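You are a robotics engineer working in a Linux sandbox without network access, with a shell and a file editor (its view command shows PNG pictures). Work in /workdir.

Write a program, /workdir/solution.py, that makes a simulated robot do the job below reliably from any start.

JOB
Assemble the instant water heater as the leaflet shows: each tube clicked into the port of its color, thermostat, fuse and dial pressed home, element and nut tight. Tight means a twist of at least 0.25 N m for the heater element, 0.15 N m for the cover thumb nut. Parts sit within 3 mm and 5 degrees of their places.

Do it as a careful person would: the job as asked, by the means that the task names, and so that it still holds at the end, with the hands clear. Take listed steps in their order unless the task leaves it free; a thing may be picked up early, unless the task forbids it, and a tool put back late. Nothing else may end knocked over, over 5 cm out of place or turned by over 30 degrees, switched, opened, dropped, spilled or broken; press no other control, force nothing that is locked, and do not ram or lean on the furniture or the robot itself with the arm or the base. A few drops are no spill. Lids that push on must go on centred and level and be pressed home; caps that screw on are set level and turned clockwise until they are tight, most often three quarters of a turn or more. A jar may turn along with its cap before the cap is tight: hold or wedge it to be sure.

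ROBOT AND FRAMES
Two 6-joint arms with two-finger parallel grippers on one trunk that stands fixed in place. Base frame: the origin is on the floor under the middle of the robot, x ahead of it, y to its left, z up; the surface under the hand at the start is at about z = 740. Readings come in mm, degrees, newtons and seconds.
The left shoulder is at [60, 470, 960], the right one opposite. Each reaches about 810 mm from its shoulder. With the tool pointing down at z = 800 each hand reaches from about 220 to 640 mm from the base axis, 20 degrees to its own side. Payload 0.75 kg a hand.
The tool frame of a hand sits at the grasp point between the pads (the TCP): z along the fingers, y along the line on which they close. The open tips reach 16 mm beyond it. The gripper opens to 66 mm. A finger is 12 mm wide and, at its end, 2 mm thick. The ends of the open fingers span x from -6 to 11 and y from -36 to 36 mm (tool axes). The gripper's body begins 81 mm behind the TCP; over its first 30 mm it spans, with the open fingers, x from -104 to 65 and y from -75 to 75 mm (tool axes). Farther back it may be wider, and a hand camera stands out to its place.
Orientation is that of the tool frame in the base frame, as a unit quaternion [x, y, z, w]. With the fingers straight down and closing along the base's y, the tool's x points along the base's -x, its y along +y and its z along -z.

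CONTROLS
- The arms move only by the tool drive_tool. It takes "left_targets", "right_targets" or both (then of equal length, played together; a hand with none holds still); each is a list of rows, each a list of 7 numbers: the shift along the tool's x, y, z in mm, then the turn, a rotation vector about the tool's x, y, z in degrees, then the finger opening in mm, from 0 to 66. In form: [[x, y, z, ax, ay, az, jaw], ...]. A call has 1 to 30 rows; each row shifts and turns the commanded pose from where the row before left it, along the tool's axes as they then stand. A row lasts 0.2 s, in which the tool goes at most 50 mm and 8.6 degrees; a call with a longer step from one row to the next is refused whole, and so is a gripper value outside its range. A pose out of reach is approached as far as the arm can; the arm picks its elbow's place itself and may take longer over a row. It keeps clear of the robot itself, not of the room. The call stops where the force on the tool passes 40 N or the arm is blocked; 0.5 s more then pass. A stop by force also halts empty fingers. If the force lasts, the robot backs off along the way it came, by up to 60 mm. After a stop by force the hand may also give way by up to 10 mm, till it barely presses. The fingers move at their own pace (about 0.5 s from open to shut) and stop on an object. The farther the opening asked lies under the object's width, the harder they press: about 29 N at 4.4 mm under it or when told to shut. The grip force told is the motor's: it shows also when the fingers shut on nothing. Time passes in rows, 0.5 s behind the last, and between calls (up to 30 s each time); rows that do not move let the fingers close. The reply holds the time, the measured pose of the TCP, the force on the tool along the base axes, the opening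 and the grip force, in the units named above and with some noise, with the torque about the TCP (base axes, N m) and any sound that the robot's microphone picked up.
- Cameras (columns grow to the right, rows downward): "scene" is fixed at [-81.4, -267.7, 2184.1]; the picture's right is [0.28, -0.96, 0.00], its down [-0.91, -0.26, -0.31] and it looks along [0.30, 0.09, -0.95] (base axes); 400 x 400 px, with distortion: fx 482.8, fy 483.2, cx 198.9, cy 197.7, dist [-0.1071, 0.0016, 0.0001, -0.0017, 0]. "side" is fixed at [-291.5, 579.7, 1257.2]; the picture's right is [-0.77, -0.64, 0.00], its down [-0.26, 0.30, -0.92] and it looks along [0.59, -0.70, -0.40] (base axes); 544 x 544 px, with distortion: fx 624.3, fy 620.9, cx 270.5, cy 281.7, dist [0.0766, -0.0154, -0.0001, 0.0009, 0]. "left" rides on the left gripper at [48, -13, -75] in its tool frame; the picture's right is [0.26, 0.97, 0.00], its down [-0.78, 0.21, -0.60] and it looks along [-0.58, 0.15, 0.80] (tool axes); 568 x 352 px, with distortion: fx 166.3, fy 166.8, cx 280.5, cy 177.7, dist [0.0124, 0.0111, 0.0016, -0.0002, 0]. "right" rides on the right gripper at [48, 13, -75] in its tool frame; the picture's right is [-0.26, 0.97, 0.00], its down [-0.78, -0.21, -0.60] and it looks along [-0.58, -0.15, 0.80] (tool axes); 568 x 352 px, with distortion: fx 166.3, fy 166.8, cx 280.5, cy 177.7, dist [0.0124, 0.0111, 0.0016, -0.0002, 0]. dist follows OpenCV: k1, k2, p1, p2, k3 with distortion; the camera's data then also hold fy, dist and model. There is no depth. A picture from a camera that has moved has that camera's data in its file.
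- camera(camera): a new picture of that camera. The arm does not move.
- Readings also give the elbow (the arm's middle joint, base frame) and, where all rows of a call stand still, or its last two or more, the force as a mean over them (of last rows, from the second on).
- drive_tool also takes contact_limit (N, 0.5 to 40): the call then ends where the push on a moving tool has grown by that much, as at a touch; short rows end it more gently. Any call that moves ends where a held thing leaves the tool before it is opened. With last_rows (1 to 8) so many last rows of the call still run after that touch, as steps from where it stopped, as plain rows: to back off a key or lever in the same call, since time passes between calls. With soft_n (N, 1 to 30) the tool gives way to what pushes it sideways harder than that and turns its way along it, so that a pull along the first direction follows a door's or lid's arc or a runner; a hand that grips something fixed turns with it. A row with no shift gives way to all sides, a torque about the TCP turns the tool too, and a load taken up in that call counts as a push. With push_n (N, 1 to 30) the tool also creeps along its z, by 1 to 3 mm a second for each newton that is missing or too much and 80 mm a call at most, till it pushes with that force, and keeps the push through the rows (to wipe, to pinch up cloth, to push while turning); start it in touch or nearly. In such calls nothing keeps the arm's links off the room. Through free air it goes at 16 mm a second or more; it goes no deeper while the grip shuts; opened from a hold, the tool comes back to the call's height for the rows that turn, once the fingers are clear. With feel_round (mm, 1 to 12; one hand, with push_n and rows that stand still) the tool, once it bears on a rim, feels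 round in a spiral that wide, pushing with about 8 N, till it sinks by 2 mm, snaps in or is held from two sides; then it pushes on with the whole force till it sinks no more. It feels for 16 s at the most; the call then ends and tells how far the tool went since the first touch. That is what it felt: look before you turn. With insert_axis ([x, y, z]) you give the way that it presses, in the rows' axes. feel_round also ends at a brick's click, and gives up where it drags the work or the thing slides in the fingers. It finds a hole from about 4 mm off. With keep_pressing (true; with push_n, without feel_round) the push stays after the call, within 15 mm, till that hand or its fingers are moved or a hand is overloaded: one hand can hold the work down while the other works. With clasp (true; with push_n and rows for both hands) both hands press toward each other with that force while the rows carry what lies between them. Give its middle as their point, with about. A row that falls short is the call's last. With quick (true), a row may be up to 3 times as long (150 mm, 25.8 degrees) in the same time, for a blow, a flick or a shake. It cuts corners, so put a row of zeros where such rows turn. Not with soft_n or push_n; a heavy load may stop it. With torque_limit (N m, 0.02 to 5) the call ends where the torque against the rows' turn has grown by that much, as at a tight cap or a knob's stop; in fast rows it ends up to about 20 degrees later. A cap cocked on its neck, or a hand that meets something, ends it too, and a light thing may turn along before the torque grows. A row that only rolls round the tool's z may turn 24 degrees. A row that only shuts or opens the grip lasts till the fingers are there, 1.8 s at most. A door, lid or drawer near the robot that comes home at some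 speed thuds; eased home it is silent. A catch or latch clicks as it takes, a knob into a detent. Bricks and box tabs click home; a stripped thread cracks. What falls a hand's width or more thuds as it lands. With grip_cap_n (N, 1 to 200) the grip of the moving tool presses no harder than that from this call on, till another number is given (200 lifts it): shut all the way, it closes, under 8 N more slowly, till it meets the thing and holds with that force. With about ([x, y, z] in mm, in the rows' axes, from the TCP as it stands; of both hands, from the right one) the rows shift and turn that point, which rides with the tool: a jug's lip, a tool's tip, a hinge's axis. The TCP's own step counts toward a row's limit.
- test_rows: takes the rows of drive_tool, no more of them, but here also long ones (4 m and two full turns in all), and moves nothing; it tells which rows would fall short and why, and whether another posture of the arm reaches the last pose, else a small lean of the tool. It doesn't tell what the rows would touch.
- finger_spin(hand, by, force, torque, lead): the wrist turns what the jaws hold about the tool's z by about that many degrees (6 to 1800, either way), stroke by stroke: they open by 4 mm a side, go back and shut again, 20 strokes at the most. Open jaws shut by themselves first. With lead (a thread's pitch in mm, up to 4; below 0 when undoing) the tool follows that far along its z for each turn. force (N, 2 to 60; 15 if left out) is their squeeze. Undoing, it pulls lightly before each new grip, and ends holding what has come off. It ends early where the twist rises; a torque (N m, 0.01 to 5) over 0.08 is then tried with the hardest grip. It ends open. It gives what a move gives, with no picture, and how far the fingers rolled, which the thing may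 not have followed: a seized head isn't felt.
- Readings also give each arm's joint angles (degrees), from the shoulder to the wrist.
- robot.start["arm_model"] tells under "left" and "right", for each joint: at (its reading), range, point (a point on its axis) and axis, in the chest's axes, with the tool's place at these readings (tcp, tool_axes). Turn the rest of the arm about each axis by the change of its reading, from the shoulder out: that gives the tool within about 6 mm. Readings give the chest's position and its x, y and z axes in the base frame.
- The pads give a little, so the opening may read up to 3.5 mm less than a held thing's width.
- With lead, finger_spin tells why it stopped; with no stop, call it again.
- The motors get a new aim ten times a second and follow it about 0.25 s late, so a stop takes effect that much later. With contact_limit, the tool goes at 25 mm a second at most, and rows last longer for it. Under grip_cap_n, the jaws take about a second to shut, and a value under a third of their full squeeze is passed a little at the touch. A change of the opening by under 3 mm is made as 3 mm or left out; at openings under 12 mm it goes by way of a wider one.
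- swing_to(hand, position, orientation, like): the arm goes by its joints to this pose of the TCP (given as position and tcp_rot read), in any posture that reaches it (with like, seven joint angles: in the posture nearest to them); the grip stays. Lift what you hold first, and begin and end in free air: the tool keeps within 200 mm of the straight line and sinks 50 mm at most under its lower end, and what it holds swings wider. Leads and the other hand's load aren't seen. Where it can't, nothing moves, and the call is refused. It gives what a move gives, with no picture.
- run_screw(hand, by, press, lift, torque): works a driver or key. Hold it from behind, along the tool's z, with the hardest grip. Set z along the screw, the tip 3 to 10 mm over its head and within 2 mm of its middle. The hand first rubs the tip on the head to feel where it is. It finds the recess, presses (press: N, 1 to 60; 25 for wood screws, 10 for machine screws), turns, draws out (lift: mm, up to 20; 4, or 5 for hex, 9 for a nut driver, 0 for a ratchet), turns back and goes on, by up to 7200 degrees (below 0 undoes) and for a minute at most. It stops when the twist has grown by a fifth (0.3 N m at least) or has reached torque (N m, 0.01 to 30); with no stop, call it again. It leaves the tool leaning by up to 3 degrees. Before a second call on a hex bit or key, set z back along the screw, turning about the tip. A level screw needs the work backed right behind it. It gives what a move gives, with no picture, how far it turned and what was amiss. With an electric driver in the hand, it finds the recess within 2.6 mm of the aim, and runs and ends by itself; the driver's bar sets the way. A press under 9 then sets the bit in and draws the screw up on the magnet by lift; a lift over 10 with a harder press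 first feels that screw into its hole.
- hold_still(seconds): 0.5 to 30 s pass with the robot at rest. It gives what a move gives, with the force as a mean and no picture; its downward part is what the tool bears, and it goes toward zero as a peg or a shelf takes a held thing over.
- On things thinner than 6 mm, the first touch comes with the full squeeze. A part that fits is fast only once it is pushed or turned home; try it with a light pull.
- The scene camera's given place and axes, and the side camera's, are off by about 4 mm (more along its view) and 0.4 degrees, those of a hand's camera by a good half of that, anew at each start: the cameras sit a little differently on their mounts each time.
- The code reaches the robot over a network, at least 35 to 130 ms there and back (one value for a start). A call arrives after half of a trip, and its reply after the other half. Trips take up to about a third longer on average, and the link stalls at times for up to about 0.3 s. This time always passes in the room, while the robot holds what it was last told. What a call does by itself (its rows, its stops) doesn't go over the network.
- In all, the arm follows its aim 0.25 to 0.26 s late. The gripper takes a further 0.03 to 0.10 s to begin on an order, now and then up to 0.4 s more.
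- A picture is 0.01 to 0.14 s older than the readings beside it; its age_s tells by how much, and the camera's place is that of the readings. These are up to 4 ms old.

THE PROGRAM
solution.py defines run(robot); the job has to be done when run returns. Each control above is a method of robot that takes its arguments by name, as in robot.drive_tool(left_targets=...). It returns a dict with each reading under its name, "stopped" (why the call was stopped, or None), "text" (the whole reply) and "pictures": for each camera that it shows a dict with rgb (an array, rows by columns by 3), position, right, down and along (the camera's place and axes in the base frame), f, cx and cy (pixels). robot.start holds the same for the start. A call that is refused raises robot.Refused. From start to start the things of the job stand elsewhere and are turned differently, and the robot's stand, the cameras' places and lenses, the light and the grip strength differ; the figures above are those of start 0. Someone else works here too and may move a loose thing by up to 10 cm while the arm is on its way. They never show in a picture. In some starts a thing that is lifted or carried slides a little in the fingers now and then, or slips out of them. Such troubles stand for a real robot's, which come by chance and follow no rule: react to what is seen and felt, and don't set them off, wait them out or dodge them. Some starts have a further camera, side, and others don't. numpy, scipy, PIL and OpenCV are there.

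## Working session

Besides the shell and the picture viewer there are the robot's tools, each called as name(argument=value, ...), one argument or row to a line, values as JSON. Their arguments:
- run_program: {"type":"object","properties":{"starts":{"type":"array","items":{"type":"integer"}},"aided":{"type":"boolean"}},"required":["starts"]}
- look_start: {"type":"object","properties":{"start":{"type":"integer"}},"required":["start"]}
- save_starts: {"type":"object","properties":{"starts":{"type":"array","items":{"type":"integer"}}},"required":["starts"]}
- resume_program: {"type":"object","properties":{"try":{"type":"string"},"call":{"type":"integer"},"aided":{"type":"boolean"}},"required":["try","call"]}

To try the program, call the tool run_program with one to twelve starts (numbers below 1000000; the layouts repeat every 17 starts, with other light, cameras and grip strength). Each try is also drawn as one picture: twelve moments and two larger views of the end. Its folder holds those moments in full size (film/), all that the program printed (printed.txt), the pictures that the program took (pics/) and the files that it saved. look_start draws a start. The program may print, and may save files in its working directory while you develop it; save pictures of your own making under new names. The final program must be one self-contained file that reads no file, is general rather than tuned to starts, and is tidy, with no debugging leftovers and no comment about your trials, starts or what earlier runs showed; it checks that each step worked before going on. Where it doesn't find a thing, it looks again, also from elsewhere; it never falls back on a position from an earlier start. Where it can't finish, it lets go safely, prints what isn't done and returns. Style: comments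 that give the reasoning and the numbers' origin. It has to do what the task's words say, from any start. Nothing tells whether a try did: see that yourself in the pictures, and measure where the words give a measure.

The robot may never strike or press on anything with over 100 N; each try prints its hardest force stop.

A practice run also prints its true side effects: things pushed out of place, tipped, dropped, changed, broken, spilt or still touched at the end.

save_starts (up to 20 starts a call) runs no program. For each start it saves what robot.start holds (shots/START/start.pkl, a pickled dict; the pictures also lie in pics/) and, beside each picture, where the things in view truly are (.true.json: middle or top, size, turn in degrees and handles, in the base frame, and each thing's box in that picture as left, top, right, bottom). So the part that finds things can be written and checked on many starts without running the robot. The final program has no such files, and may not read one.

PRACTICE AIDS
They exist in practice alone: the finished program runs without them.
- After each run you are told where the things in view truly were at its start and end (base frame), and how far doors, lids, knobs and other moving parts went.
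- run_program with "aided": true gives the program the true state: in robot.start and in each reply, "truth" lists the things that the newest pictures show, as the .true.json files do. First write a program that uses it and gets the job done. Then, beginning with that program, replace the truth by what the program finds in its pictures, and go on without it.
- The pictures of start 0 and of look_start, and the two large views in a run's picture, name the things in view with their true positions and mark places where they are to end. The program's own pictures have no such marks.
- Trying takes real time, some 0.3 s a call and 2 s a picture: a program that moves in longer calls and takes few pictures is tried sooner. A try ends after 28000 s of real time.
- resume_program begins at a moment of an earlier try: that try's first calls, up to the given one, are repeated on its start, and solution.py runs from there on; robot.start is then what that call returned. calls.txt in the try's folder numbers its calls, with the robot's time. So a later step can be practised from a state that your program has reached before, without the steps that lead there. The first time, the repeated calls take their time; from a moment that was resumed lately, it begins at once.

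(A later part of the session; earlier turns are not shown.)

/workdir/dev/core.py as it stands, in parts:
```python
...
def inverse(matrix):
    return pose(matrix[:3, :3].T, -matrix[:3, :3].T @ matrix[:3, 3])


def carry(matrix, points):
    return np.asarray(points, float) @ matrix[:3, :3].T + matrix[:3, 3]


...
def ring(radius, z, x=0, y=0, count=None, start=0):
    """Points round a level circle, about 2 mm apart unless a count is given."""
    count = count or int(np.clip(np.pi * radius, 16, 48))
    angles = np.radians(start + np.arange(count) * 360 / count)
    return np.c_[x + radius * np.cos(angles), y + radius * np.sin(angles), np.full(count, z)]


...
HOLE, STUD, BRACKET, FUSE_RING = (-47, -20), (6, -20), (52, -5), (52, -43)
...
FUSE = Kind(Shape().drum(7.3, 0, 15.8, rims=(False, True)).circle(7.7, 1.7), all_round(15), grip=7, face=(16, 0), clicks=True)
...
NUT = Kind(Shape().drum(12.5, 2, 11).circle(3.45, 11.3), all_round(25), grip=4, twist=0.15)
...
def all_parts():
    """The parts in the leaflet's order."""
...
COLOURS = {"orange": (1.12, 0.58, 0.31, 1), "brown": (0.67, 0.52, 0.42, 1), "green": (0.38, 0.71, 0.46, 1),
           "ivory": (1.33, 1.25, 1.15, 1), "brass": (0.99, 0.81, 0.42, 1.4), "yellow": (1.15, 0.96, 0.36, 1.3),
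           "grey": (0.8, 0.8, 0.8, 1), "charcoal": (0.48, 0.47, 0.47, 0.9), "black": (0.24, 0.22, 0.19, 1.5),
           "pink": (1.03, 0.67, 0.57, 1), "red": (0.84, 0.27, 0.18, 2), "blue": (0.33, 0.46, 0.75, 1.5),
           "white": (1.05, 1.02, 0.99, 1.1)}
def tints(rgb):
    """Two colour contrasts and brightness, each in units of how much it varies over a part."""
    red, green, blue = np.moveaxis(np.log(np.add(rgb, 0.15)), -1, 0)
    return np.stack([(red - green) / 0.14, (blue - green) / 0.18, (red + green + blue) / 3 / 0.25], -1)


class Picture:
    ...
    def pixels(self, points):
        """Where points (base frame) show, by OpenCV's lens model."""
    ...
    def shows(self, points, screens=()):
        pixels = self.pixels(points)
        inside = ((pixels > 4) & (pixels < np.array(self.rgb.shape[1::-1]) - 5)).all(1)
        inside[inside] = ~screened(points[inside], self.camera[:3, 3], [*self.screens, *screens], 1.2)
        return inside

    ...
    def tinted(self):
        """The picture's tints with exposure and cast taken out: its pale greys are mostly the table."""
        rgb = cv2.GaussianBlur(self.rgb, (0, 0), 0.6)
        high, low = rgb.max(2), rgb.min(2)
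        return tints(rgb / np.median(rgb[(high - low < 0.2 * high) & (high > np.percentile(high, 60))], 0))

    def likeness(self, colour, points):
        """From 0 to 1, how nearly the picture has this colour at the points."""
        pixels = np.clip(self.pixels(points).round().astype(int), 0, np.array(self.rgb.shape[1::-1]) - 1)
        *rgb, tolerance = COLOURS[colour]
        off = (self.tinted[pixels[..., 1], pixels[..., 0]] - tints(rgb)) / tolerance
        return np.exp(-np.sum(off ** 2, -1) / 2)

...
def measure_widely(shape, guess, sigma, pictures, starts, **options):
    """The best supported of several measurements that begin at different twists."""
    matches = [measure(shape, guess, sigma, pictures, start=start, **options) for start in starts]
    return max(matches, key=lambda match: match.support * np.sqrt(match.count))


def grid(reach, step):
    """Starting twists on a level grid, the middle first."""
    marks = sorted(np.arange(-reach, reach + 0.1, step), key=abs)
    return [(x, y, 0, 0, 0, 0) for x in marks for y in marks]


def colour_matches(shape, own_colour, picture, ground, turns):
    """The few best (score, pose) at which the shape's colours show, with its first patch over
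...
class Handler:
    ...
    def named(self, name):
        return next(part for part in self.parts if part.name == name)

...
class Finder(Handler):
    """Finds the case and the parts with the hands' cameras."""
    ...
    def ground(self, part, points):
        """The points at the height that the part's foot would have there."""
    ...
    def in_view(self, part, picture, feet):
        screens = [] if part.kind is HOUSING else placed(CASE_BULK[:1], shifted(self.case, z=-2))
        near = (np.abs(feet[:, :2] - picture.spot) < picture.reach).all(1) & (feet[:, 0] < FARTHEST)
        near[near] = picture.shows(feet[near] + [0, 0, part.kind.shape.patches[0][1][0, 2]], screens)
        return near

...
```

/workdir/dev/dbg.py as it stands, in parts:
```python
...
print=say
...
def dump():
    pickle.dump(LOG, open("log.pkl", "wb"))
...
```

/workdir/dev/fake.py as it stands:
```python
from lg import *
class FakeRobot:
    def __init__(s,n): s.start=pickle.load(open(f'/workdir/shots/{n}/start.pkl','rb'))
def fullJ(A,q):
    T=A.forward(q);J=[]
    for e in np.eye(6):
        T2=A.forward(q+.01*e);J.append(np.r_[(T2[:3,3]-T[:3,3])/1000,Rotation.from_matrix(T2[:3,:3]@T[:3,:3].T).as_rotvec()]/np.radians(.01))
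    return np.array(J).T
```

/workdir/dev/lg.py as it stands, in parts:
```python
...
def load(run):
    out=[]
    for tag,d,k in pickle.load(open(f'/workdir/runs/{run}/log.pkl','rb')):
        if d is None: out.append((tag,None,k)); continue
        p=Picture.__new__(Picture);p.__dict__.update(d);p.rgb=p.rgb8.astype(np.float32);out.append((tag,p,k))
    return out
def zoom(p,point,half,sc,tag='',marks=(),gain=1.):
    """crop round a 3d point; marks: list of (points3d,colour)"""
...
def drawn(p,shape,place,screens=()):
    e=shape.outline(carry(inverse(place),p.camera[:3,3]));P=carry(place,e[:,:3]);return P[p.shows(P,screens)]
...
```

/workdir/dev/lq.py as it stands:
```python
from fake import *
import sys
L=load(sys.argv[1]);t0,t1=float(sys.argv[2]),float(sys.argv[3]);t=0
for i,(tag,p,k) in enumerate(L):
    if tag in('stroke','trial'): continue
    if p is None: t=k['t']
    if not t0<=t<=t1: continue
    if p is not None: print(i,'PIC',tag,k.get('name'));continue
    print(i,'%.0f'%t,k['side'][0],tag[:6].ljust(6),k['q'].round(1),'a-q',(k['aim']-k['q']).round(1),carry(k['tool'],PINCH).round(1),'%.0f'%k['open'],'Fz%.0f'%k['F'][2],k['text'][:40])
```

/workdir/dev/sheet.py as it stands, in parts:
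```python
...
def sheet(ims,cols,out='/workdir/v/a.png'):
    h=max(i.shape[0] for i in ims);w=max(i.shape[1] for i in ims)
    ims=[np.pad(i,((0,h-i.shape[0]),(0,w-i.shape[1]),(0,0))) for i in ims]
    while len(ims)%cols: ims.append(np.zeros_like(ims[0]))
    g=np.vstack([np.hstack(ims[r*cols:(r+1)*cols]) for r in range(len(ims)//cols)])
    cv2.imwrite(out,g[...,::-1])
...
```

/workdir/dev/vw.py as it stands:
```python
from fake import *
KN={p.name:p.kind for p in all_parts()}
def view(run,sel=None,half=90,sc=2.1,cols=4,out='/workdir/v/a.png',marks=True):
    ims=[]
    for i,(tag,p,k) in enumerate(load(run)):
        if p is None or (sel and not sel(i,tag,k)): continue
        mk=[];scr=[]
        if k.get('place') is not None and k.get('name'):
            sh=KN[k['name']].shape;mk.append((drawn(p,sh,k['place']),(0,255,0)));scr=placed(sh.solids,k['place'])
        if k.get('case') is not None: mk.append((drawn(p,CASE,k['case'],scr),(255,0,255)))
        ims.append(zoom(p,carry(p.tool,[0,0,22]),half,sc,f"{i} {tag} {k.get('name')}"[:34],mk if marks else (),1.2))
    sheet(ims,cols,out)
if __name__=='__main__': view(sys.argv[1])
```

```bash
cd /workdir/dev && cat > fs.py <<'E'
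from vw import *
import json,glob,sys,core
TN={'gasket':'heater gasket','fuse':'thermal fuse','thermostat':'thermostat','element':'heater element','thumb nut':'cover thumb nut','dial':'thermostat dial','white tube':'white vent tube','blue tube':'blue inlet tube','red tube':'red outlet tube','cover':'wiring cover','collet for the blue port':'port collet'}
def truths(s):
    d=json.load(open(sorted(glob.glob(f'/workdir/shots/{s%17}/pics/*scene*.true.json'))[0]))
    return d if isinstance(d,list) else d.get('things',d)
def firsts(s,run='025',n=8):
    L=load(f'{run}_start{s}')
    F=[(p,k) for tag,p,k in L if tag=='find'][:n]
    H=Finder.__new__(Finder);H.parts=all_parts();H.case=F[0][1]['case'];H.part=None
    return H,[p for p,k in F]
def cscore(shape,own,p,place):
    v=[]
    for colour,points,present in shape.patches:
        l=p.likeness(colour or own,carry(place,points)).mean();v.append(l if present else 1-l)
    return v
if __name__=='__main__':
  out=[]
  for s in map(int,sys.argv[1:]):
    H,P=firsts(s);T=truths(s)
    for name,tn in TN.items():
        part=H.named(name);kind=part.kind;tr=np.array([t['centre'][:2] for t in T if t['name']==tn])
        for j,p in enumerate(P):
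            marks=np.arange(-p.reach,p.reach,2.5)
            feet=H.ground(part,np.stack(np.meshgrid(marks,marks),-1).reshape(-1,2)+p.spot)
            turns=np.arange(0,360,5) if kind.period==360 else [0]
            vis=H.in_view(part,p,H.ground(part,tr)).sum()
            out.append((s,name,j,'vis',vis))
            for score,place in colour_matches(kind.shape,part.colour,p,feet[H.in_view(part,p,feet)],turns):
                if kind.period==360: m=measure_widely(kind.shape,place,(8,8,6,3,3,6),[p],grid(5,5),spans=(6,4,3,2,1.5))
                else: m=measure_widely(kind.shape,place,(4,4,1,0,0,90),[p],[(0,0,0,0,0,t) for t in range(0,kind.period or 1,20)],spans=(3,2,1.5))
                d=np.linalg.norm(tr-m.place[:2,3],axis=1).min()
                out.append((s,name,j,d,score,m.support,m.count,cscore(kind.shape,part.colour,p,m.place),m.place))
  pickle.dump(out,open(f'/tmp/fs{sys.argv[1]}.pkl','wb'))
E
(python3 fs.py 1 2 4 6 9 & python3 fs.py 10 13 14 15 16; wait); cat > fs2.py <<'E'
import pickle,numpy as np
o=pickle.load(open('/tmp/fs1.pkl','rb'))+pickle.load(open('/tmp/fs10.pkl','rb'))
for name in dict.fromkeys(x[1] for x in o):
    vis=sum(x[4] for x in o if x[1]==name and x[3]=='vis')
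    R=[x for x in o if x[1]==name and x[3]!='vis']
    T=np.array([(x[4],x[5],np.prod(x[7])**(1/len(x[7]))) for x in R if x[3]<22]);F=np.array([(x[4],x[5],np.prod(x[7])**(1/len(x[7]))) for x in R if x[3]>=22]).reshape(-1,3)
    q=lambda v,ps:' '.join('%.2f'%a for a in np.percentile(v,ps)) if len(v) else '-'
    print(name[:10].ljust(10),'vis',vis,'T',len(T),'col',q(T[:,0],[0,10,50]),'sup',q(T[:,1],[0,10,50]),'c2',q(T[:,2],[0,10,50]),'| F',len(F),'col',q(F[:,0],[90,100]),'sup',q(F[:,1],[90,99,100]),'c2',q(F[:,2],[90,100]),'prod T',q(T[:,2]*T[:,1],[0,10,50]),'F',q(F[:,2]*F[:,1],[90,99,100]))
E
python3 fs2.py
```

```text
gasket     vis 20 T 32 col 0.47 0.49 0.92 sup 0.10 0.12 0.94 c2 0.43 0.45 0.91 | F 189 col 0.50 0.54 sup 0.32 0.40 0.42 c2 0.48 0.59 prod T 0.05 0.06 0.86 F 0.11 0.16 0.24
fuse       vis 32 T 25 col 0.46 0.56 0.85 sup 0.82 0.89 0.96 c2 0.45 0.53 0.84 | F 0 col - sup - c2 - prod T 0.41 0.51 0.78 F -
thermostat vis 20 T 39 col 0.59 0.65 0.85 sup 0.32 0.39 0.68 c2 0.57 0.65 0.79 | F 361 col 0.67 0.83 sup 0.50 0.61 0.71 c2 0.65 0.83 prod T 0.22 0.25 0.62 F 0.28 0.37 0.47
element    vis 14 T 17 col 0.69 0.70 0.83 sup 0.29 0.57 0.85 c2 0.55 0.64 0.78 | F 383 col 0.78 0.88 sup 0.31 0.44 0.69 c2 0.68 0.89 prod T 0.17 0.37 0.64 F 0.17 0.24 0.32
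thumb nut  vis 20 T 13 col 0.56 0.78 0.90 sup 0.37 0.72 0.96 c2 0.46 0.76 0.92 | F 387 col 0.75 0.81 sup 0.45 0.60 0.71 c2 0.72 0.90 prod T 0.17 0.63 0.84 F 0.29 0.43 0.49
dial       vis 20 T 69 col 0.29 0.33 0.40 sup 0.09 0.17 0.25 c2 0.13 0.24 0.37 | F 331 col 0.42 0.52 sup 0.42 0.55 0.63 c2 0.39 0.48 prod T 0.02 0.05 0.09 F 0.13 0.21 0.25
white tube vis 31 T 31 col 0.58 0.63 0.76 sup 0.46 0.57 0.76 c2 0.28 0.57 0.75 | F 369 col 0.79 0.98 sup 0.39 0.56 0.71 c2 0.77 0.98 prod T 0.21 0.37 0.54 F 0.23 0.40 0.48
blue tube  vis 31 T 56 col 0.15 0.26 0.64 sup 0.23 0.36 0.57 c2 0.03 0.27 0.59 | F 290 col 0.39 0.68 sup 0.38 0.52 0.66 c2 0.37 0.66 prod T 0.01 0.08 0.33 F 0.12 0.20 0.27
red tube   vis 34 T 74 col 0.10 0.11 0.42 sup 0.13 0.24 0.46 c2 0.04 0.10 0.40 | F 34 col 0.40 0.56 sup 0.40 0.50 0.54 c2 0.39 0.54 prod T 0.01 0.03 0.21 F 0.09 0.20 0.23
cover      vis 26 T 58 col 0.52 0.56 0.68 sup 0.15 0.33 0.73 c2 0.23 0.36 0.80 | F 285 col 0.62 0.93 sup 0.37 0.59 0.98 c2 0.48 0.91 prod T 0.06 0.13 0.63 F 0.15 0.29 0.90
collet for vis 96 T 99 col 0.48 0.61 0.76 sup 0.56 0.64 0.81 c2 0.42 0.57 0.74 | F 301 col 0.79 0.91 sup 0.48 0.77 0.85 c2 0.65 0.91 prod T 0.28 0.44 0.62 F 0.26 0.48 0.55
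```

```bash
cd /workdir/dev && cat > t4.py <<'E'
from fs import *
def white(p):
    rgb = cv2.GaussianBlur(p.rgb, (0, 0), 0.6);high, low = rgb.max(2), rgb.min(2)
    return np.median(rgb[(high - low < 0.2 * high) & (high > np.percentile(high, 60))], 0)
for s in (4,15):
    L=load(f'025_start{s}')
    print(s,[ (tag[:2]+str(k.get('name',''))[:3],*white(p).astype(int).tolist()) for tag,p,k in L if p is not None and tag in('find','standing')][:40])
H,P=firsts(15)
ims=[p.rgb8 for p in P]
cv2.imwrite('/workdir/v/a.png',np.vstack([np.hstack(ims[0:3]),np.hstack([ims[3],ims[4],ims[7]])])[...,::-1])
E
python3 t4.py
```

```text
4 [('fi', 139, 139, 136), ('fi', 131, 131, 128), ('fi', 162, 160, 157), ('fi', 156, 157, 155), ('fi', 188, 195, 195), ('fi', 163, 169, 169), ('fi', 157, 163, 164), ('fi', 152, 158, 159), ('fi', 143, 144, 143), ('stgas', 179, 186, 186), ('stgas', 186, 193, 194), ('stgas', 140, 140, 139), ('stgas', 144, 143, 142), ('stele', 176, 182, 182), ('stele', 174, 179, 179), ('stele', 157, 158, 157), ('stele', 151, 149, 148), ('stcov', 167, 174, 174), ('stcov', 188, 195, 195), ('stthe', 163, 169, 168), ('stthe', 172, 177, 178), ('stcov', 118, 120, 122), ('stcov', 113, 115, 118), ('stthe', 116, 117, 117), ('stthe', 129, 129, 131), ('stfus', 181, 188, 190), ('stfus', 163, 169, 171), ('stcov', 119, 122, 123), ('stcov', 115, 118, 121), ('stfus', 137, 138, 139), ('stfus', 123, 123, 125), ('stcol', 134, 135, 131), ('stcol', 126, 127, 123), ('stcol', 156, 152, 147), ('stcol', 138, 136, 132), ('stcol', 166, 163, 159), ('stcol', 175, 172, 166), ('stcov', 132, 133, 135), ('stcov', 112, 112, 115), ('stthu', 170, 169, 167)]
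15 [('fi', 141, 145, 137), ('fi', 128, 132, 125), ('fi', 134, 138, 131), ('fi', 135, 141, 134), ('fi', 183, 184, 176), ('fi', 170, 170, 163), ('fi', 163, 162, 156), ('fi', 177, 176, 169), ('fi', 133, 140, 134), ('fi', 141, 148, 141), ('fi', 149, 153, 146), ('fi', 133, 140, 133), ('fi', 105, 109, 103), ('fi', 135, 141, 134), ('fi', 103, 107, 101), ('fi', 160, 159, 152), ('fi', 132, 137, 129), ('fi', 122, 126, 119), ('fi', 144, 148, 141), ('fi', 147, 153, 146), ('fi', 175, 175, 167), ('fi', 181, 181, 173), ('fi', 181, 180, 173), ('fi', 170, 170, 162), ('fi', 122, 129, 123), ('fi', 151, 158, 151), ('fi', 144, 149, 141), ('fi', 134, 141, 135), ('fi', 107, 112, 105), ('fi', 132, 138, 131), ('fi', 98, 102, 96), ('fi', 179, 179, 171), ('fi', 132, 137, 128), ('fi', 119, 123, 116), ('fi', 145, 150, 142), ('fi', 136, 142, 136), ('fi', 174, 175, 167), ('fi', 162, 162, 155), ('fi', 167, 166, 159), ('fi', 168, 168, 161)]
```

View /workdir/v/a.png

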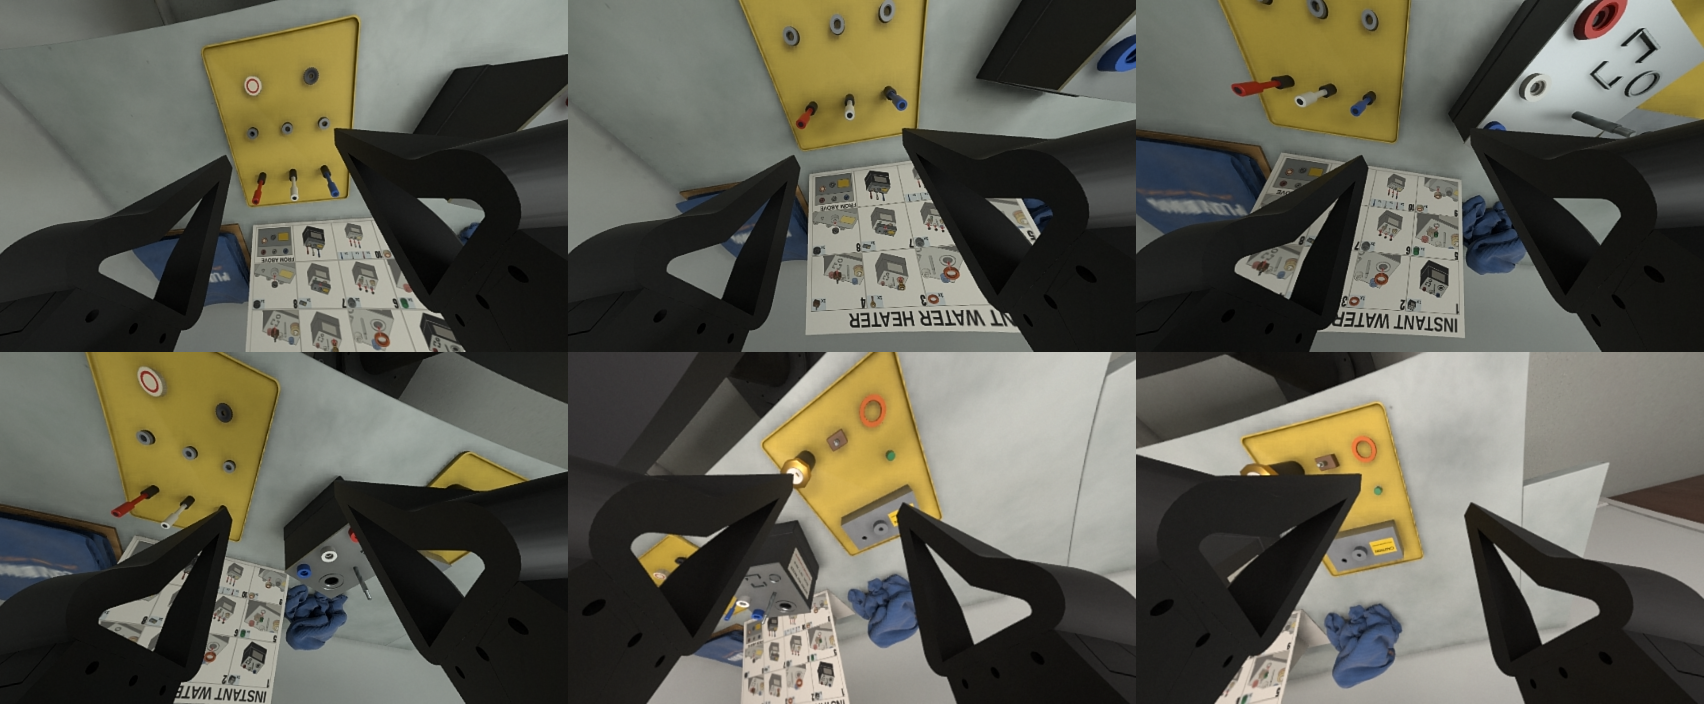

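```bash
cd /workdir/dev && cat > t5.py <<'E'
from fs import *
import collections
o=pickle.load(open('/tmp/fs1.pkl','rb'))+pickle.load(open('/tmp/fs10.pkl','rb'))
D=collections.defaultdict(list)
def add(src,name,p,place):
    part=[q for q in all_parts() if q.name==name][0]
    for n,(colour,points,present) in enumerate(part.kind.shape.patches):
        if present:
            P=carry(place,points);P=P[p.shows(P)]
            if len(P)<len(points)/2: continue
            u=p.pixels(P).round().astype(int)
            D[(name if 'collet' not in name else 'collet',n,colour or part.colour,src)].append(np.median(p.tinted[u[:,1],u[:,0]],0))
for s in (1,2,4,6,9,10,13,14,15,16):
    L=load(f'025_start{s}');P=[p for tag,p,k in L if tag=='find'][:8];T=truths(s)
    for x in o:
        if x[0]==s and x[3]!='vis' and x[3]<20 and x[5]>0.6: add('far',x[1],P[x[2]],x[8])
    for x in o:
        if x[0]==s and x[1]=='thumb nut' and x[2]==0 and x[3]!='vis' and x[3]<20:
            m=measure_widely(NUT.shape,x[8],(4,4,1,0,0,90),[P[3]],grid(8,4));add('far4','thumb nut',P[3],m.place)
    for tag,p,k in L:
        if tag=='standing' and (k['name']!='thumb nut' or k['place'][2,3]<800): add('near',k['name'],p,k['place'])
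for key in sorted(D):
    v=np.array(D[key]);print(*key,len(v),'off',(v.mean(0)-tints(COLOURS[key[2]][:3])).round(1),'sd',v.std(0).round(1),'tol',COLOURS[key[2]][3])
E
python3 t5.py
```

```text
blue tube 0 blue far 23 off [ 0.7 -0.4  0.2] sd [0.3 0.3 0.5] tol 1.5
blue tube 0 blue near 2 off [ 0.   0.1 -0.6] sd [0.5 0.4 0.3] tol 1.5
blue tube 1 black far 23 off [-0.2  0.2  0.5] sd [0.4 0.9 0.6] tol 1.5
blue tube 1 black near 2 off [-0.3  0.6  0. ] sd [0.1 0.2 0.4] tol 1.5
collet 0 grey far 96 off [ 0.2 -0.1  0.1] sd [0.1 0.2 0.5] tol 1
collet 0 grey near 42 off [-0.1  0.3 -1.3] sd [0.1 0.2 0.7] tol 1
collet 1 black far 93 off [ 0.1 -0.3  0.9] sd [0.3 0.5 0.7] tol 1.5
collet 1 black near 42 off [-0.  -0.  -1.4] sd [0.3 0.4 1.2] tol 1.5
cover 0 black far 30 off [-0.4  0.6  0.2] sd [0.2 0.1 1.3] tol 1.5
cover 0 black near 66 off [-0.5  0.6 -1.1] sd [0.1 0.1 0.9] tol 1.5
cover 1 grey far 30 off [ 0.   0.2 -0.1] sd [0.  0.  0.3] tol 1
cover 1 grey near 70 off [-0.1  0.1 -0.4] sd [0.1 0.1 0.7] tol 1
cover 2 yellow far 29 off [-0.1 -0.   0.2] sd [0.2 0.7 0.3] tol 1.3
cover 2 yellow near 80 off [ 0.  -1.   0.7] sd [0.2 0.4 0.7] tol 1.3
cover 4 grey far 31 off [ 0.   0.2 -0. ] sd [0.  0.  0.2] tol 1
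cover 4 grey near 53 off [-0.   0.1  0.2] sd [0.1 0.1 0.9] tol 1
dial 0 ivory far 20 off [ 0.  -0.1 -0. ] sd [0.1 0.1 0.4] tol 1
dial 0 ivory near 2 off [-0.  -0.1 -1.8] sd [0.1 0.1 1. ] tol 1
dial 1 pink far 20 off [ 0.1  0.1 -0. ] sd [0.6 0.1 0.7] tol 1
dial 1 pink near 2 off [ 3.7  0.4 -3. ] sd [0.4 0.  0.8] tol 1
element 0 ivory far 14 off [-0.1  0.2 -0.2] sd [0.2 0.1 0.4] tol 1
element 0 ivory near 45 off [-0.1  0.2 -1.8] sd [0.1 0.1 0.6] tol 1
element 2 brass far 15 off [ 0.3 -0.2 -0.9] sd [0.1 0.1 0.4] tol 1.4
element 2 brass near 45 off [ 0.3 -0.1 -1.6] sd [0.1 0.2 0.6] tol 1.4
fuse 0 green far 23 off [0.6 0.1 0.4] sd [0.4 0.3 0.3] tol 1
fuse 0 green near 46 off [ 0.8  0.7 -0.1] sd [1.7 0.7 1.6] tol 1
gasket 0 orange far 20 off [-0.2 -0.1  0.2] sd [0.2 0.1 0.2] tol 1
gasket 0 orange near 39 off [ 0.1  0.1 -0.7] sd [0.1 0.2 0.4] tol 1
red tube 0 red far 20 off [-0.5 -0.3  0.1] sd [0.4 0.5 0.4] tol 2
red tube 0 red near 2 off [-0.3  0.1 -0.6] sd [0.6 0.1 0.6] tol 2
red tube 1 black far 20 off [ 1.3 -0.5  0.2] sd [0.9 0.2 0.4] tol 1.5
red tube 1 black near 2 off [ 1.6 -0.1  0. ] sd [1.1 0.4 0.3] tol 1.5
thermostat 0 brown far 22 off [ 0.  -0.   0.2] sd [0.1 0.1 0.3] tol 1
thermostat 0 brown near 36 off [ 0.  -0.  -0.6] sd [0.1 0.2 0.9] tol 1
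thumb nut 0 charcoal far 12 off [ 0.1  0.  -0.2] sd [0.  0.1 0.5] tol 0.9
thumb nut 0 charcoal far4 11 off [ 0.1 -0.1 -1.3] sd [0.  0.1 0.2] tol 0.9
thumb nut 0 charcoal near 4 off [ 0.   0.1 -3.2] sd [0.  0.  0.6] tol 0.9
white tube 0 white far 26 off [ 0.1 -0.2  0.1] sd [0.1 0.1 0.4] tol 1.1
white tube 0 white near 2 off [ 0.  -0.1 -0.8] sd [0.1 0.2 0.9] tol 1.1
white tube 1 black far 26 off [ 0.1 -0.4  0.8] sd [0.2 0.4 0.9] tol 1.5
white tube 1 black near 2 off [-0.2  0.5  0.2] sd [0.  0.  0.2] tol 1.5
```

```bash
cd /workdir/dev && cat > t6.py <<'E'
from vw import *
import sys
for s in (1,4,6,9,10,13,14,15,16):
    L=load(f'025_start{s}')
    for i,(tag,p,k) in enumerate(L):
        if tag=='trial' and k['name']==sys.argv[1]: print(s,i,round(k['t']),k['a'].round(1),k['b'].round(1),k['ok'],k['F'],k['lean'])
E
python3 t6.py fuse
```

```text
1 467 841 [-0.2  1.2  7.1] [-0.5  0.7  5.4] False 3.7 0
1 481 859 [ 0.3 -0.4  5.5] [ 4.5 -0.9  0.1] True 1.0 0
1 496 882 [0.5 1.5 6.4] [ 1.   0.7 -1.2] True -0.7 0
1 511 902 [-1.  -1.4  7.3] [ 4.2 -2.1 -0.6] True 2.1 0
1 530 928 [-1.4  0.9  5.1] [ 2.2 -0.3 -1.1] True 0.8 0
1 550 956 [0.4 0.4 6.9] [ 0.7 -1.2 -3. ] True -1.0 0
4 476 876 [-0.8 -0.4  4.6] [-1.2 -0.4  1.2] True 1.5 0
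4 493 902 [-0.3  1.2  7.6] [ 0.   1.5 -0.3] True 0.2 0
6 527 934 [-0.1 -0.1  4.7] [0.5 0.7 0.5] True -1.5 0
9 489 894 [0.1 0.2 6.7] [ 1.  -0.1  0.8] True 3.9 0
10 481 893 [ 0.4 -0.7  6.3] [ 2.1  0.1 -1.2] True 1.1 0
10 496 915 [-1.7 -0.3  7. ] [ 2.  -0.5 -3.4] True -0.2 0
10 514 943 [-1.8  1.6  7.1] [ 0.1  0.9 -1.8] True 0.1 0
10 529 966 [-0.  -1.5  6.1] [ 2.1  0.5 -1.7] True 3.7 0
10 544 988 [-1.5  0.2  5.4] [-1.2  1.6  0.5] True 4.2 0
10 560 1012 [0.8 0.8 6.7] [1.7 1.4 0.5] True 2.8 0
13 442 843 [-0.9  1.4  7.2] [-0.1  0.4  0.5] True 2.2 0
14 534 1049 [1.1 0.3 5.5] [ 0.5  0.5 -0.1] True -0.3 0
14 548 1070 [ 0.4 -0.5  6.8] [ 1.6 -1.  -3.1] True 0.0 0
14 563 1091 [1.1 0.4 4.5] [ 2.3  1.2 -2.3] True -0.2 0
14 577 1112 [-0.9 -1.2  7.2] [ 1.3 -2.2 -1.3] True 1.0 0
14 597 1140 [-1.9 -0.7  6.4] [ 0.7 -0.  -0.3] True 0.5 0
14 649 1220 [-2.  -0.2  7.2] [-1.8  0.3  5.3] False 7.4 0
14 664 1242 [-1.8  0.8  6. ] [-1.9  1.1  5.6] False 9.2 0
14 677 1260 [-0.8  1.8  5.3] [-0.1  2.1 -1.3] True -1.4 0
15 639 1297 [1.4 1.2 5.4] [ 0.7  0.7 -0.6] True 0.2 0
16 467 846 [-0.6 -0.2  7.2] [-0.4 -1.1  2.6] False 2.3 0
16 478 860 [-0.8  0.6  7.1] [ 1.1  0.6 -0.2] True 1.7 0
```

```bash
cd /workdir/dev && python3 -c "
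from vw import *
view('025_start10',lambda i,t,k:460<i<575 and k.get('name')=='fuse',half=50,sc=3,cols=6)"; python3 lq.py 025_start10 878 920 | cut -c1-170
```

```text
471 879 r follow [49.6 14.  98.7 -4.2 60.8 46.4] a-q [ 0.  -1.2 -0.4 -0.   0.3 -0.1] [ 349.7 -152.5  907.4] 14 Fz0 
472 881 r nudge  [49.6 14.  98.7 -4.1 62.1 46.1] a-q [ 0.  -1.2 -0.4 -0.  -0.4  0.1] [ 347.  -156.2  907.2] 14 Fz-2 
473 882 r nudge  [49.6 14.  98.7 -4.  61.3 46.4] a-q [ 0.  -1.1 -0.4 -0.1 -0.1 -0.1] [ 348.5 -153.7  907.6] 14 Fz-0 
474 884 r dip    [49.6 14.5 98.6 -4.1 61.2 46.5] a-q [-0.  -0.4 -0.3 -0.   0.  -0.2] [ 348.8 -153.2  904.5] 14 Fz3 
475 885 r dip    [49.6 14.5 98.7 -4.2 60.9 46.4] a-q [-0.  -0.2 -0.4  0.1  0.3 -0.1] [ 349.3 -153.1  903.6] 14 Fz3 
476 PIC held fuse
477 887 r nudge  [49.6 14.8 98.7 -4.2 61.5 46. ] a-q [-0.  -0.4 -0.4  0.2  0.   0.1] [ 347.7 -155.2  901.6] 14 Fz2 
478 888 r dip    [49.6 15.1 98.6 -3.9 61.8 45.9] a-q [ 0.  -0.4 -0.4 -0.1 -0.3  0.2] [ 346.4 -155.6  899.2] 14 Fz2 
479 889 r dip    [49.6 15.8 98.7 -4.  61.2 45.9] a-q [ 0.1 -0.2 -0.5 -0.   0.3  0.2] [ 347.2 -155.3  893.4] 14 Fz3 
480 893 r circle [49.6 16.  98.8 -4.4 61.6 46. ] a-q [-0.  -0.4 -0.5  0.3 -0.1  0.1] [ 346.4 -157.2  891.7] 14 Fz1 
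482 895 r ease   [49.6 16.1 98.7 -4.4 61.6 46.1] a-q [ 0.   0.4  0.3  0.3  0.4 -0.1] [ 346.7 -157.2  891.4] 14 Fz13 
483 897 r ease   [49.6 16.1 98.7 -4.3 61.7 46.1] a-q [ 0.   0.9  0.7  0.3  0.4 -0. ] [ 346.7 -157.3  891.4] 14 Fz14 
484 899 r ease   [49.5 16.2 98.6 -4.3 61.7 46. ] a-q [0.1 1.4 1.  0.5 0.6 0.1] [ 347.3 -157.4  891.2] 14 Fz19 
485 900 r ease   [49.4 16.3 98.6 -4.1 61.6 45.9] a-q [0.1 1.8 1.3 0.4 0.8 0.1] [ 347.4 -157.4  890.7] 14 Fz22 
486 902 r ease   [49.4 16.3 98.6 -4.1 61.7 45.9] a-q [-0.  -1.  -0.7 -0.   0.1 -0. ] [ 347.5 -157.2  890.8] 14 Fz-1 
487 904 r follow [49.3 15.1 97.2 -3.8 63.9 45.8] a-q [ 0.1 -0.9 -0.8 -0.1  0.4 -0.1] [ 348.  -156.5  906.1] 14 Fz-0 
488 PIC held fuse
489 906 r follow [49.4 14.4 98.2 -3.  62.6 45.6] a-q [-0.1 -1.  -0.6  0.2  0.2 -0.4] [ 345.5 -154.5  906.5] 14 Fz-1 
490 PIC held fuse
491 908 r nudge  [49.3 14.3 98.2 -2.9 63.  45. ] a-q [-0.1 -0.9 -0.7  0.1  0.2  0.1] [ 344.2 -155.9  906.6] 14 Fz-0 
492 909 r dip    [49.4 14.7 98.3 -2.8 62.9 45.1] a-q [-0.1 -0.3 -0.8  0.   0.3  0. ] [ 343.8 -155.5  903.8] 14 Fz1 
493 910 r dip    [49.4 14.9 98.2 -2.8 62.7 45.1] a-q [-0.1 -0.2 -0.7  0.   0.5  0. ] [ 344.3 -155.   902.6] 14 Fz3 
494 911 r dip    [49.3 15.7 98.2 -2.7 62.6 45. ] a-q [-0.1 -0.1 -0.7 -0.1  0.6  0.2] [ 343.8 -155.3  896.3] 14 Fz2 
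495 915 r circle [49.2 16.2 98.3 -2.8 63.  45.1] a-q [ 0.  -0.6 -0.8  0.1  0.2  0.1] [ 342.9 -158.   892.4] 14 Fz-0 
497 917 r ease   [49.3 16.3 98.4 -2.8 63.  45.2] a-q [-0.1  0.3  0.2  0.3  0.4 -0.1] [ 342.2 -157.9  891. ] 14 Fz9 
498 919 r ease   [49.3 16.4 98.3 -2.7 63.  45.1] a-q [0.1 0.9 0.7 0.3 0.4 0.1] [ 342.3 -158.   890.9] 14 Fz17 
```

View /workdir/v/a.png

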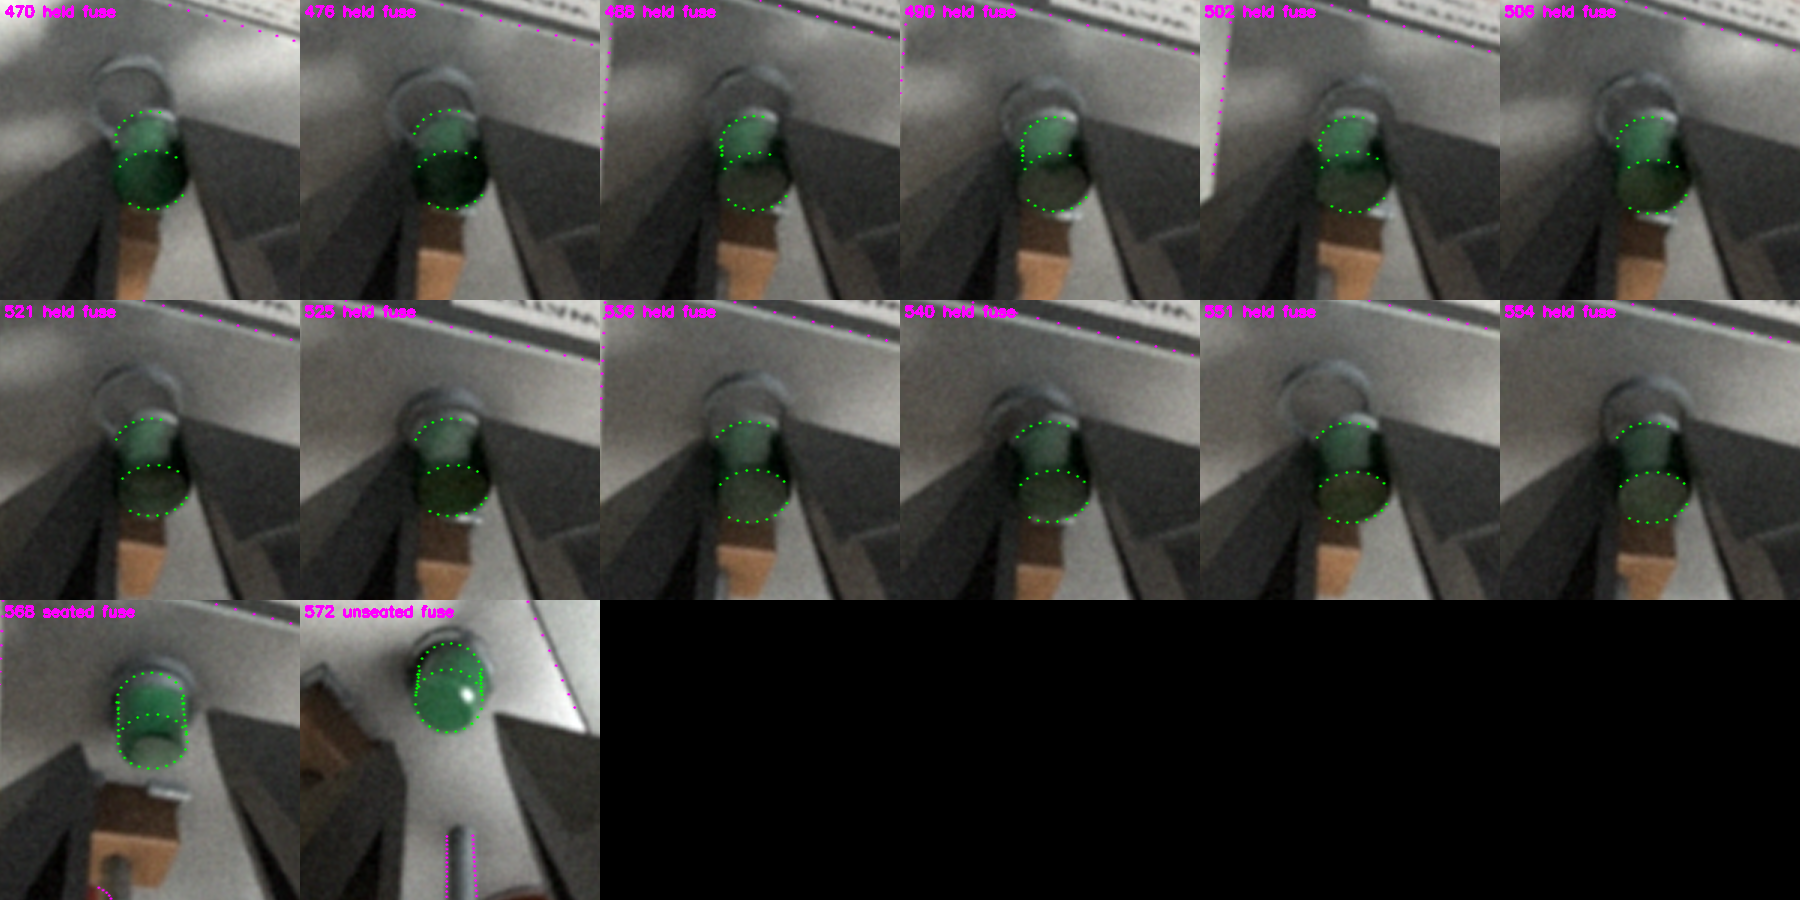

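```bash
cd /workdir/dev && cat > t7.py <<'E'
from vw import *
ims=[]
for s,lo,hi in ((10,460,507),(1,440,500),(14,515,565),(13,420,442),(9,470,489),(6,510,527)):
    L=load(f'025_start{s}');n=0
    for i,(tag,p,k) in enumerate(L):
        if lo<i<hi and tag=='held' and k['name']=='fuse' and n<4:
            n+=1
            # the case as corrected by this picture = case at the next logged picture
            case=[kk['case'] for t,pp,kk in L[i+1:] if pp is not None and kk.get('case') is not None][0]
            ims.append(zoom(p,carry(case,[*FUSE_RING,6]),30,5,f"{s} {i} z{case[2,3]:.1f} {tilt if 0 else ''}",[(carry(case,ring(9.5,3,*FUSE_RING)),(255,0,255)),(drawn(p,FUSE.shape,k['place']),(0,255,0))],1.4))
            P=inverse(case)@k['place'];print(s,i,(P[:3,3]-[*FUSE_RING,0]).round(1),'tilt',P[:2,2].round(2),'hold',(inverse(p.tool)@k['place'])[:3,3].round(1),'case',case[:3,3].round(1),case[:2,2].round(3))
sheet(ims,6,'/workdir/v/a.png')
E
python3 t7.py
```

```text
10 470 [-4.7  2.7 13.9] tilt [-0.03  0.1 ] hold [-0.8 -0.4 29.5] case [ 413.6 -126.7  880.5] [-0. -0.]
10 476 [-2.9  1.1 10.4] tilt [0.   0.02] hold [-0.2 -0.5 29.1] case [ 412.9 -126.7  880.5] [-0. -0.]
10 488 [-1.2  4.1 10. ] tilt [-0.01 -0.01] hold [-3.6 -0.1 32.6] case [ 413.2 -126.8  880.6] [-0.01 -0.  ]
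10 490 [-2.7  0.9 11.1] tilt [ 0.03 -0.01] hold [-3.8  0.1 32.3] case [ 413.2 -126.9  880.6] [-0.01 -0.  ]
1 458 [-6.4  6.1 19.3] tilt [ 0.15 -0.26] hold [-3.9  0.9 23.5] case [392.1 -65.3 880.5] [ 0. -0.]
1 462 [ 0.7 -0.1  8.1] tilt [-0. -0.] hold [-2.9  1.2 24.3] case [391.8 -65.7 879.7] [ 0. -0.]
1 470 [ 1.  -2.   5.3] tilt [ 0.02 -0.06] hold [-0.9  1.6 30. ] case [391.9 -65.4 880.5] [ 0. -0.]
1 474 [ 0.1 -0.7  7.6] tilt [-0.01  0.01] hold [ 0.4  2.2 31. ] case [391.9 -65.  880.7] [ 0. -0.]
14 524 [-5.6 10.2 17.7] tilt [ 0.05 -0.04] hold [-4.7 -0.7 24.4] case [ 406.3 -105.4  880.3] [-0. -0.]
14 528 [-2.   1.5  7.2] tilt [ 0.02 -0.02] hold [-5.4 -1.  24.8] case [ 406.  -105.5  880.5] [-0. -0.]
14 540 [-2.6  5.  10. ] tilt [-0.01  0.  ] hold [-9.8 -1.3 27.1] case [ 405.9 -105.5  880.4] [-0. -0.]
14 543 [-0.3  0.7  9. ] tilt [ 0.01 -0.01] hold [-10.   -1.3  26.9] case [ 405.7 -105.6  880.8] [-0.01 -0.  ]
13 433 [-2.5  2.5 19.6] tilt [ 0.04 -0.03] hold [ 2.8  0.1 22.6] case [362.5 -83.4 880.3] [-0. -0.]
13 438 [-1.3  1.2 11.7] tilt [ 0.01 -0.01] hold [ 3.2  0.1 22.1] case [362.3 -83.  880.3] [-0. -0.]
9 481 [ 0.8  3.3 21.3] tilt [-0.03 -0.01] hold [ 4.9  0.1 23.3] case [ 434.4 -141.8  879.5] [-0. -0.]
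9 484 [0.6 2.  8. ] tilt [-0.01  0.  ] hold [ 5.2  0.1 23.1] case [ 434.3 -141.8  879.3] [0. 0.]
6 518 [-1.  -2.  19.5] tilt [-0.    0.03] hold [ 3.1 -0.  23.4] case [ 451.7 -140.2  880.1] [ 0. -0.]
6 522 [-0.2 -2.9  7.5] tilt [0.01 0.02] hold [ 3.2 -0.  23.3] case [ 451.8 -140.3  880.4] [ 0.   -0.01]
```

View /workdir/v/a.png

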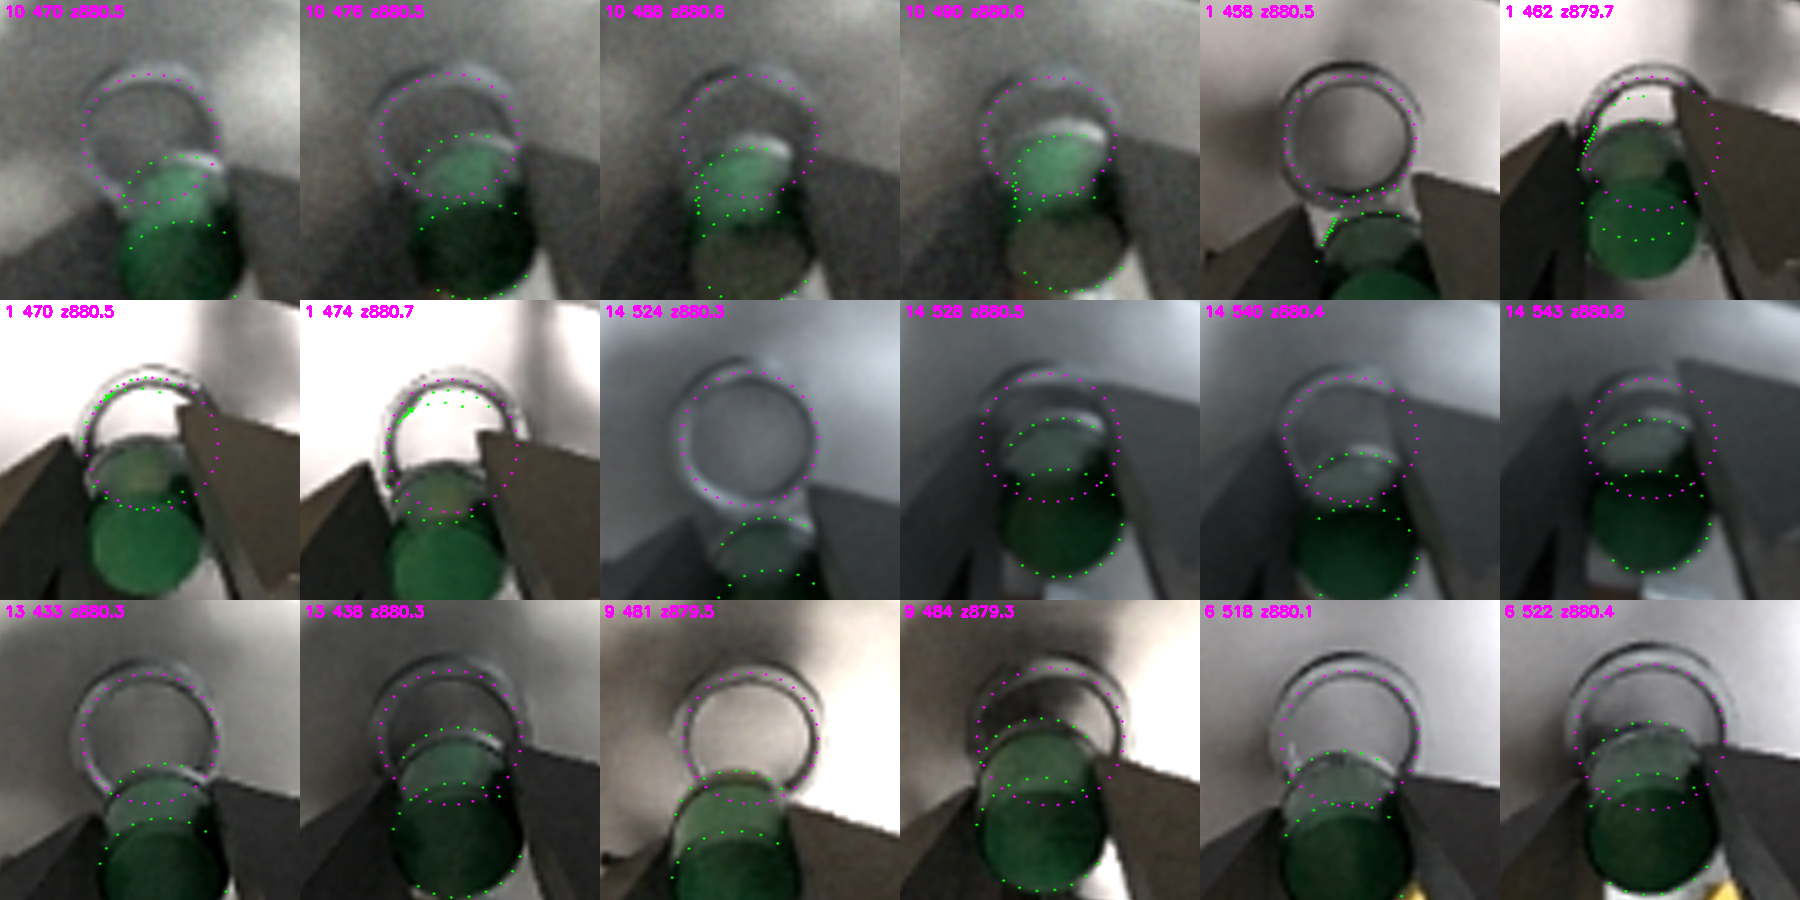

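```bash
cd /workdir/dev && cat > t8.py <<'E'
from vw import *
ims=[]
for s in (10,1,14,13,9,6):
    L=load(f'025_start{s}')
    first=[i for i,(tag,p,k) in enumerate(L) if tag=='trial' and k['name']=='fuse'][0]
    S=[(i,tag,p,k) for i,(tag,p,k) in enumerate(L[:first]) if p is not None and k.get('name')=='fuse'][-6:]
    for i,tag,p,k in S:
        ims.append(zoom(p,carry(k['place'],[0,0,8]),30,5,f"{s} {i} {tag}",[(drawn(p,FUSE.shape,k['place']),(0,255,0))],1.4))
        print(s,i,tag,k['place'][:3,3].round(1),'in tool',(inverse(p.tool)@k['place'])[:3,3].round(1),'open',p.opening)
sheet(ims,12,'/workdir/v/a.png')
im=cv2.imread('/workdir/v/a.png')
sheet(ims,6,'/workdir/v/a.png')
E
python3 t8.py; python3 -c "
import cv2;im=cv2.imread('/workdir/v/a.png');cv2.imwrite('/workdir/v/a.png',cv2.resize(im,None,fx=.8,fy=.8,interpolation=cv2.INTER_AREA))"
```

```text
10 433 held [110.9  30.4 888.8] in tool [ 2.3  0.6 23.5] open 13.6
10 438 held [111.   29.4 879.2] in tool [ 2.3  0.8 23.5] open 13.6
10 453 standing [108.6  32.3 869. ] in tool [10.3  2.7 55.9] open 31.8
10 459 standing [108.2  31.2 870.2] in tool [ 5.4  2.2 25.6] open 31.8
10 470 held [ 356.9 -152.4  894.3] in tool [-0.8 -0.4 29.5] open 13.6
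10 476 held [ 354.  -153.4  890.6] in tool [-0.2 -0.5 29.1] open 13.6
1 422 held [111.   27.7 889.1] in tool [ 2.8  0.5 23.8] open 13.5
1 426 held [111.5  29.2 877.8] in tool [ 2.4  0.8 24.4] open 13.5
1 442 standing [109.9  32.  868.1] in tool [ 9.5  2.6 55.8] open 31.7
1 448 standing [109.7  26.4 866.5] in tool [ 8.9  1.4 26.9] open 31.7
1 458 held [ 377.7 -122.2  899.8] in tool [-3.9  0.9 23.5] open 13.3
1 462 held [ 374.9 -131.6  887.7] in tool [-2.9  1.2 24.3] open 13.3
14 474 held [113.8  29.5 889.1] in tool [ 5.6 -0.1 23.5] open 13.6
14 481 held [111.7  26.8 879.1] in tool [ 5.2 -0.2 23.7] open 13.6
14 498 standing [111.8  29.1 869.8] in tool [13.6 -0.3 55.8] open 31.9
14 510 standing [108.6  25.2 868.1] in tool [ 8.3  2.9 26.7] open 31.9
14 524 held [ 363.5 -142.7  897.9] in tool [-4.7 -0.7 24.4] open 13.2
14 528 held [ 353.7 -144.2  887.6] in tool [-5.4 -1.  24.8] open 13.2
13 393 held [110.4  21.6 890.5] in tool [ 0.3 -0.4 22.8] open 13.6
13 398 held [111.6  25.2 879.1] in tool [ 0.3 -0.2 22.8] open 13.6
13 416 standing [110.8  30.3 869.8] in tool [11.1 -0.1 54.7] open 31.8
13 421 standing [111.5  30.7 868.4] in tool [ 2.4 -1.6 24.7] open 31.8
13 433 held [ 315.9 -127.3  899.9] in tool [ 2.8  0.1 22.6] open 13.6
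13 438 held [ 314.3 -127.9  892. ] in tool [ 3.2  0.1 22.1] open 13.6
9 443 held [106.4  25.3 888.8] in tool [ 4.5  0.5 22.6] open 13.6
9 447 held [107.6  27.2 879.9] in tool [ 4.2  0.6 23.1] open 13.6
9 463 standing [108.5  34.7 869.3] in tool [ 6.7  0.7 56.3] open 32.0
9 470 standing [108.2  33.8 872. ] in tool [ 5.4  0.8 28.6] open 32.0
9 481 held [ 460.7 -202.4  900.8] in tool [ 4.9  0.1 23.3] open 13.6
9 484 held [ 459.9 -203.3  887.3] in tool [ 5.2  0.1 23.1] open 13.6
6 483 held [111.5  30.8 892.8] in tool [ 4.2  0.8 22.4] open 13.5
6 487 held [111.6  30.8 880.3] in tool [ 3.6  0.9 23.3] open 13.5
6 501 standing [110.   36.9 869.6] in tool [ 3.3  1.3 55.3] open 31.7
6 509 standing [110.3  37.3 868.6] in tool [ 3.7  0.8 24.6] open 31.7
6 518 held [471.6 -75.2 899.7] in tool [ 3.1 -0.  23.4] open 13.5
6 522 held [472.2 -74.1 888.2] in tool [ 3.2 -0.  23.3] open 13.5
```

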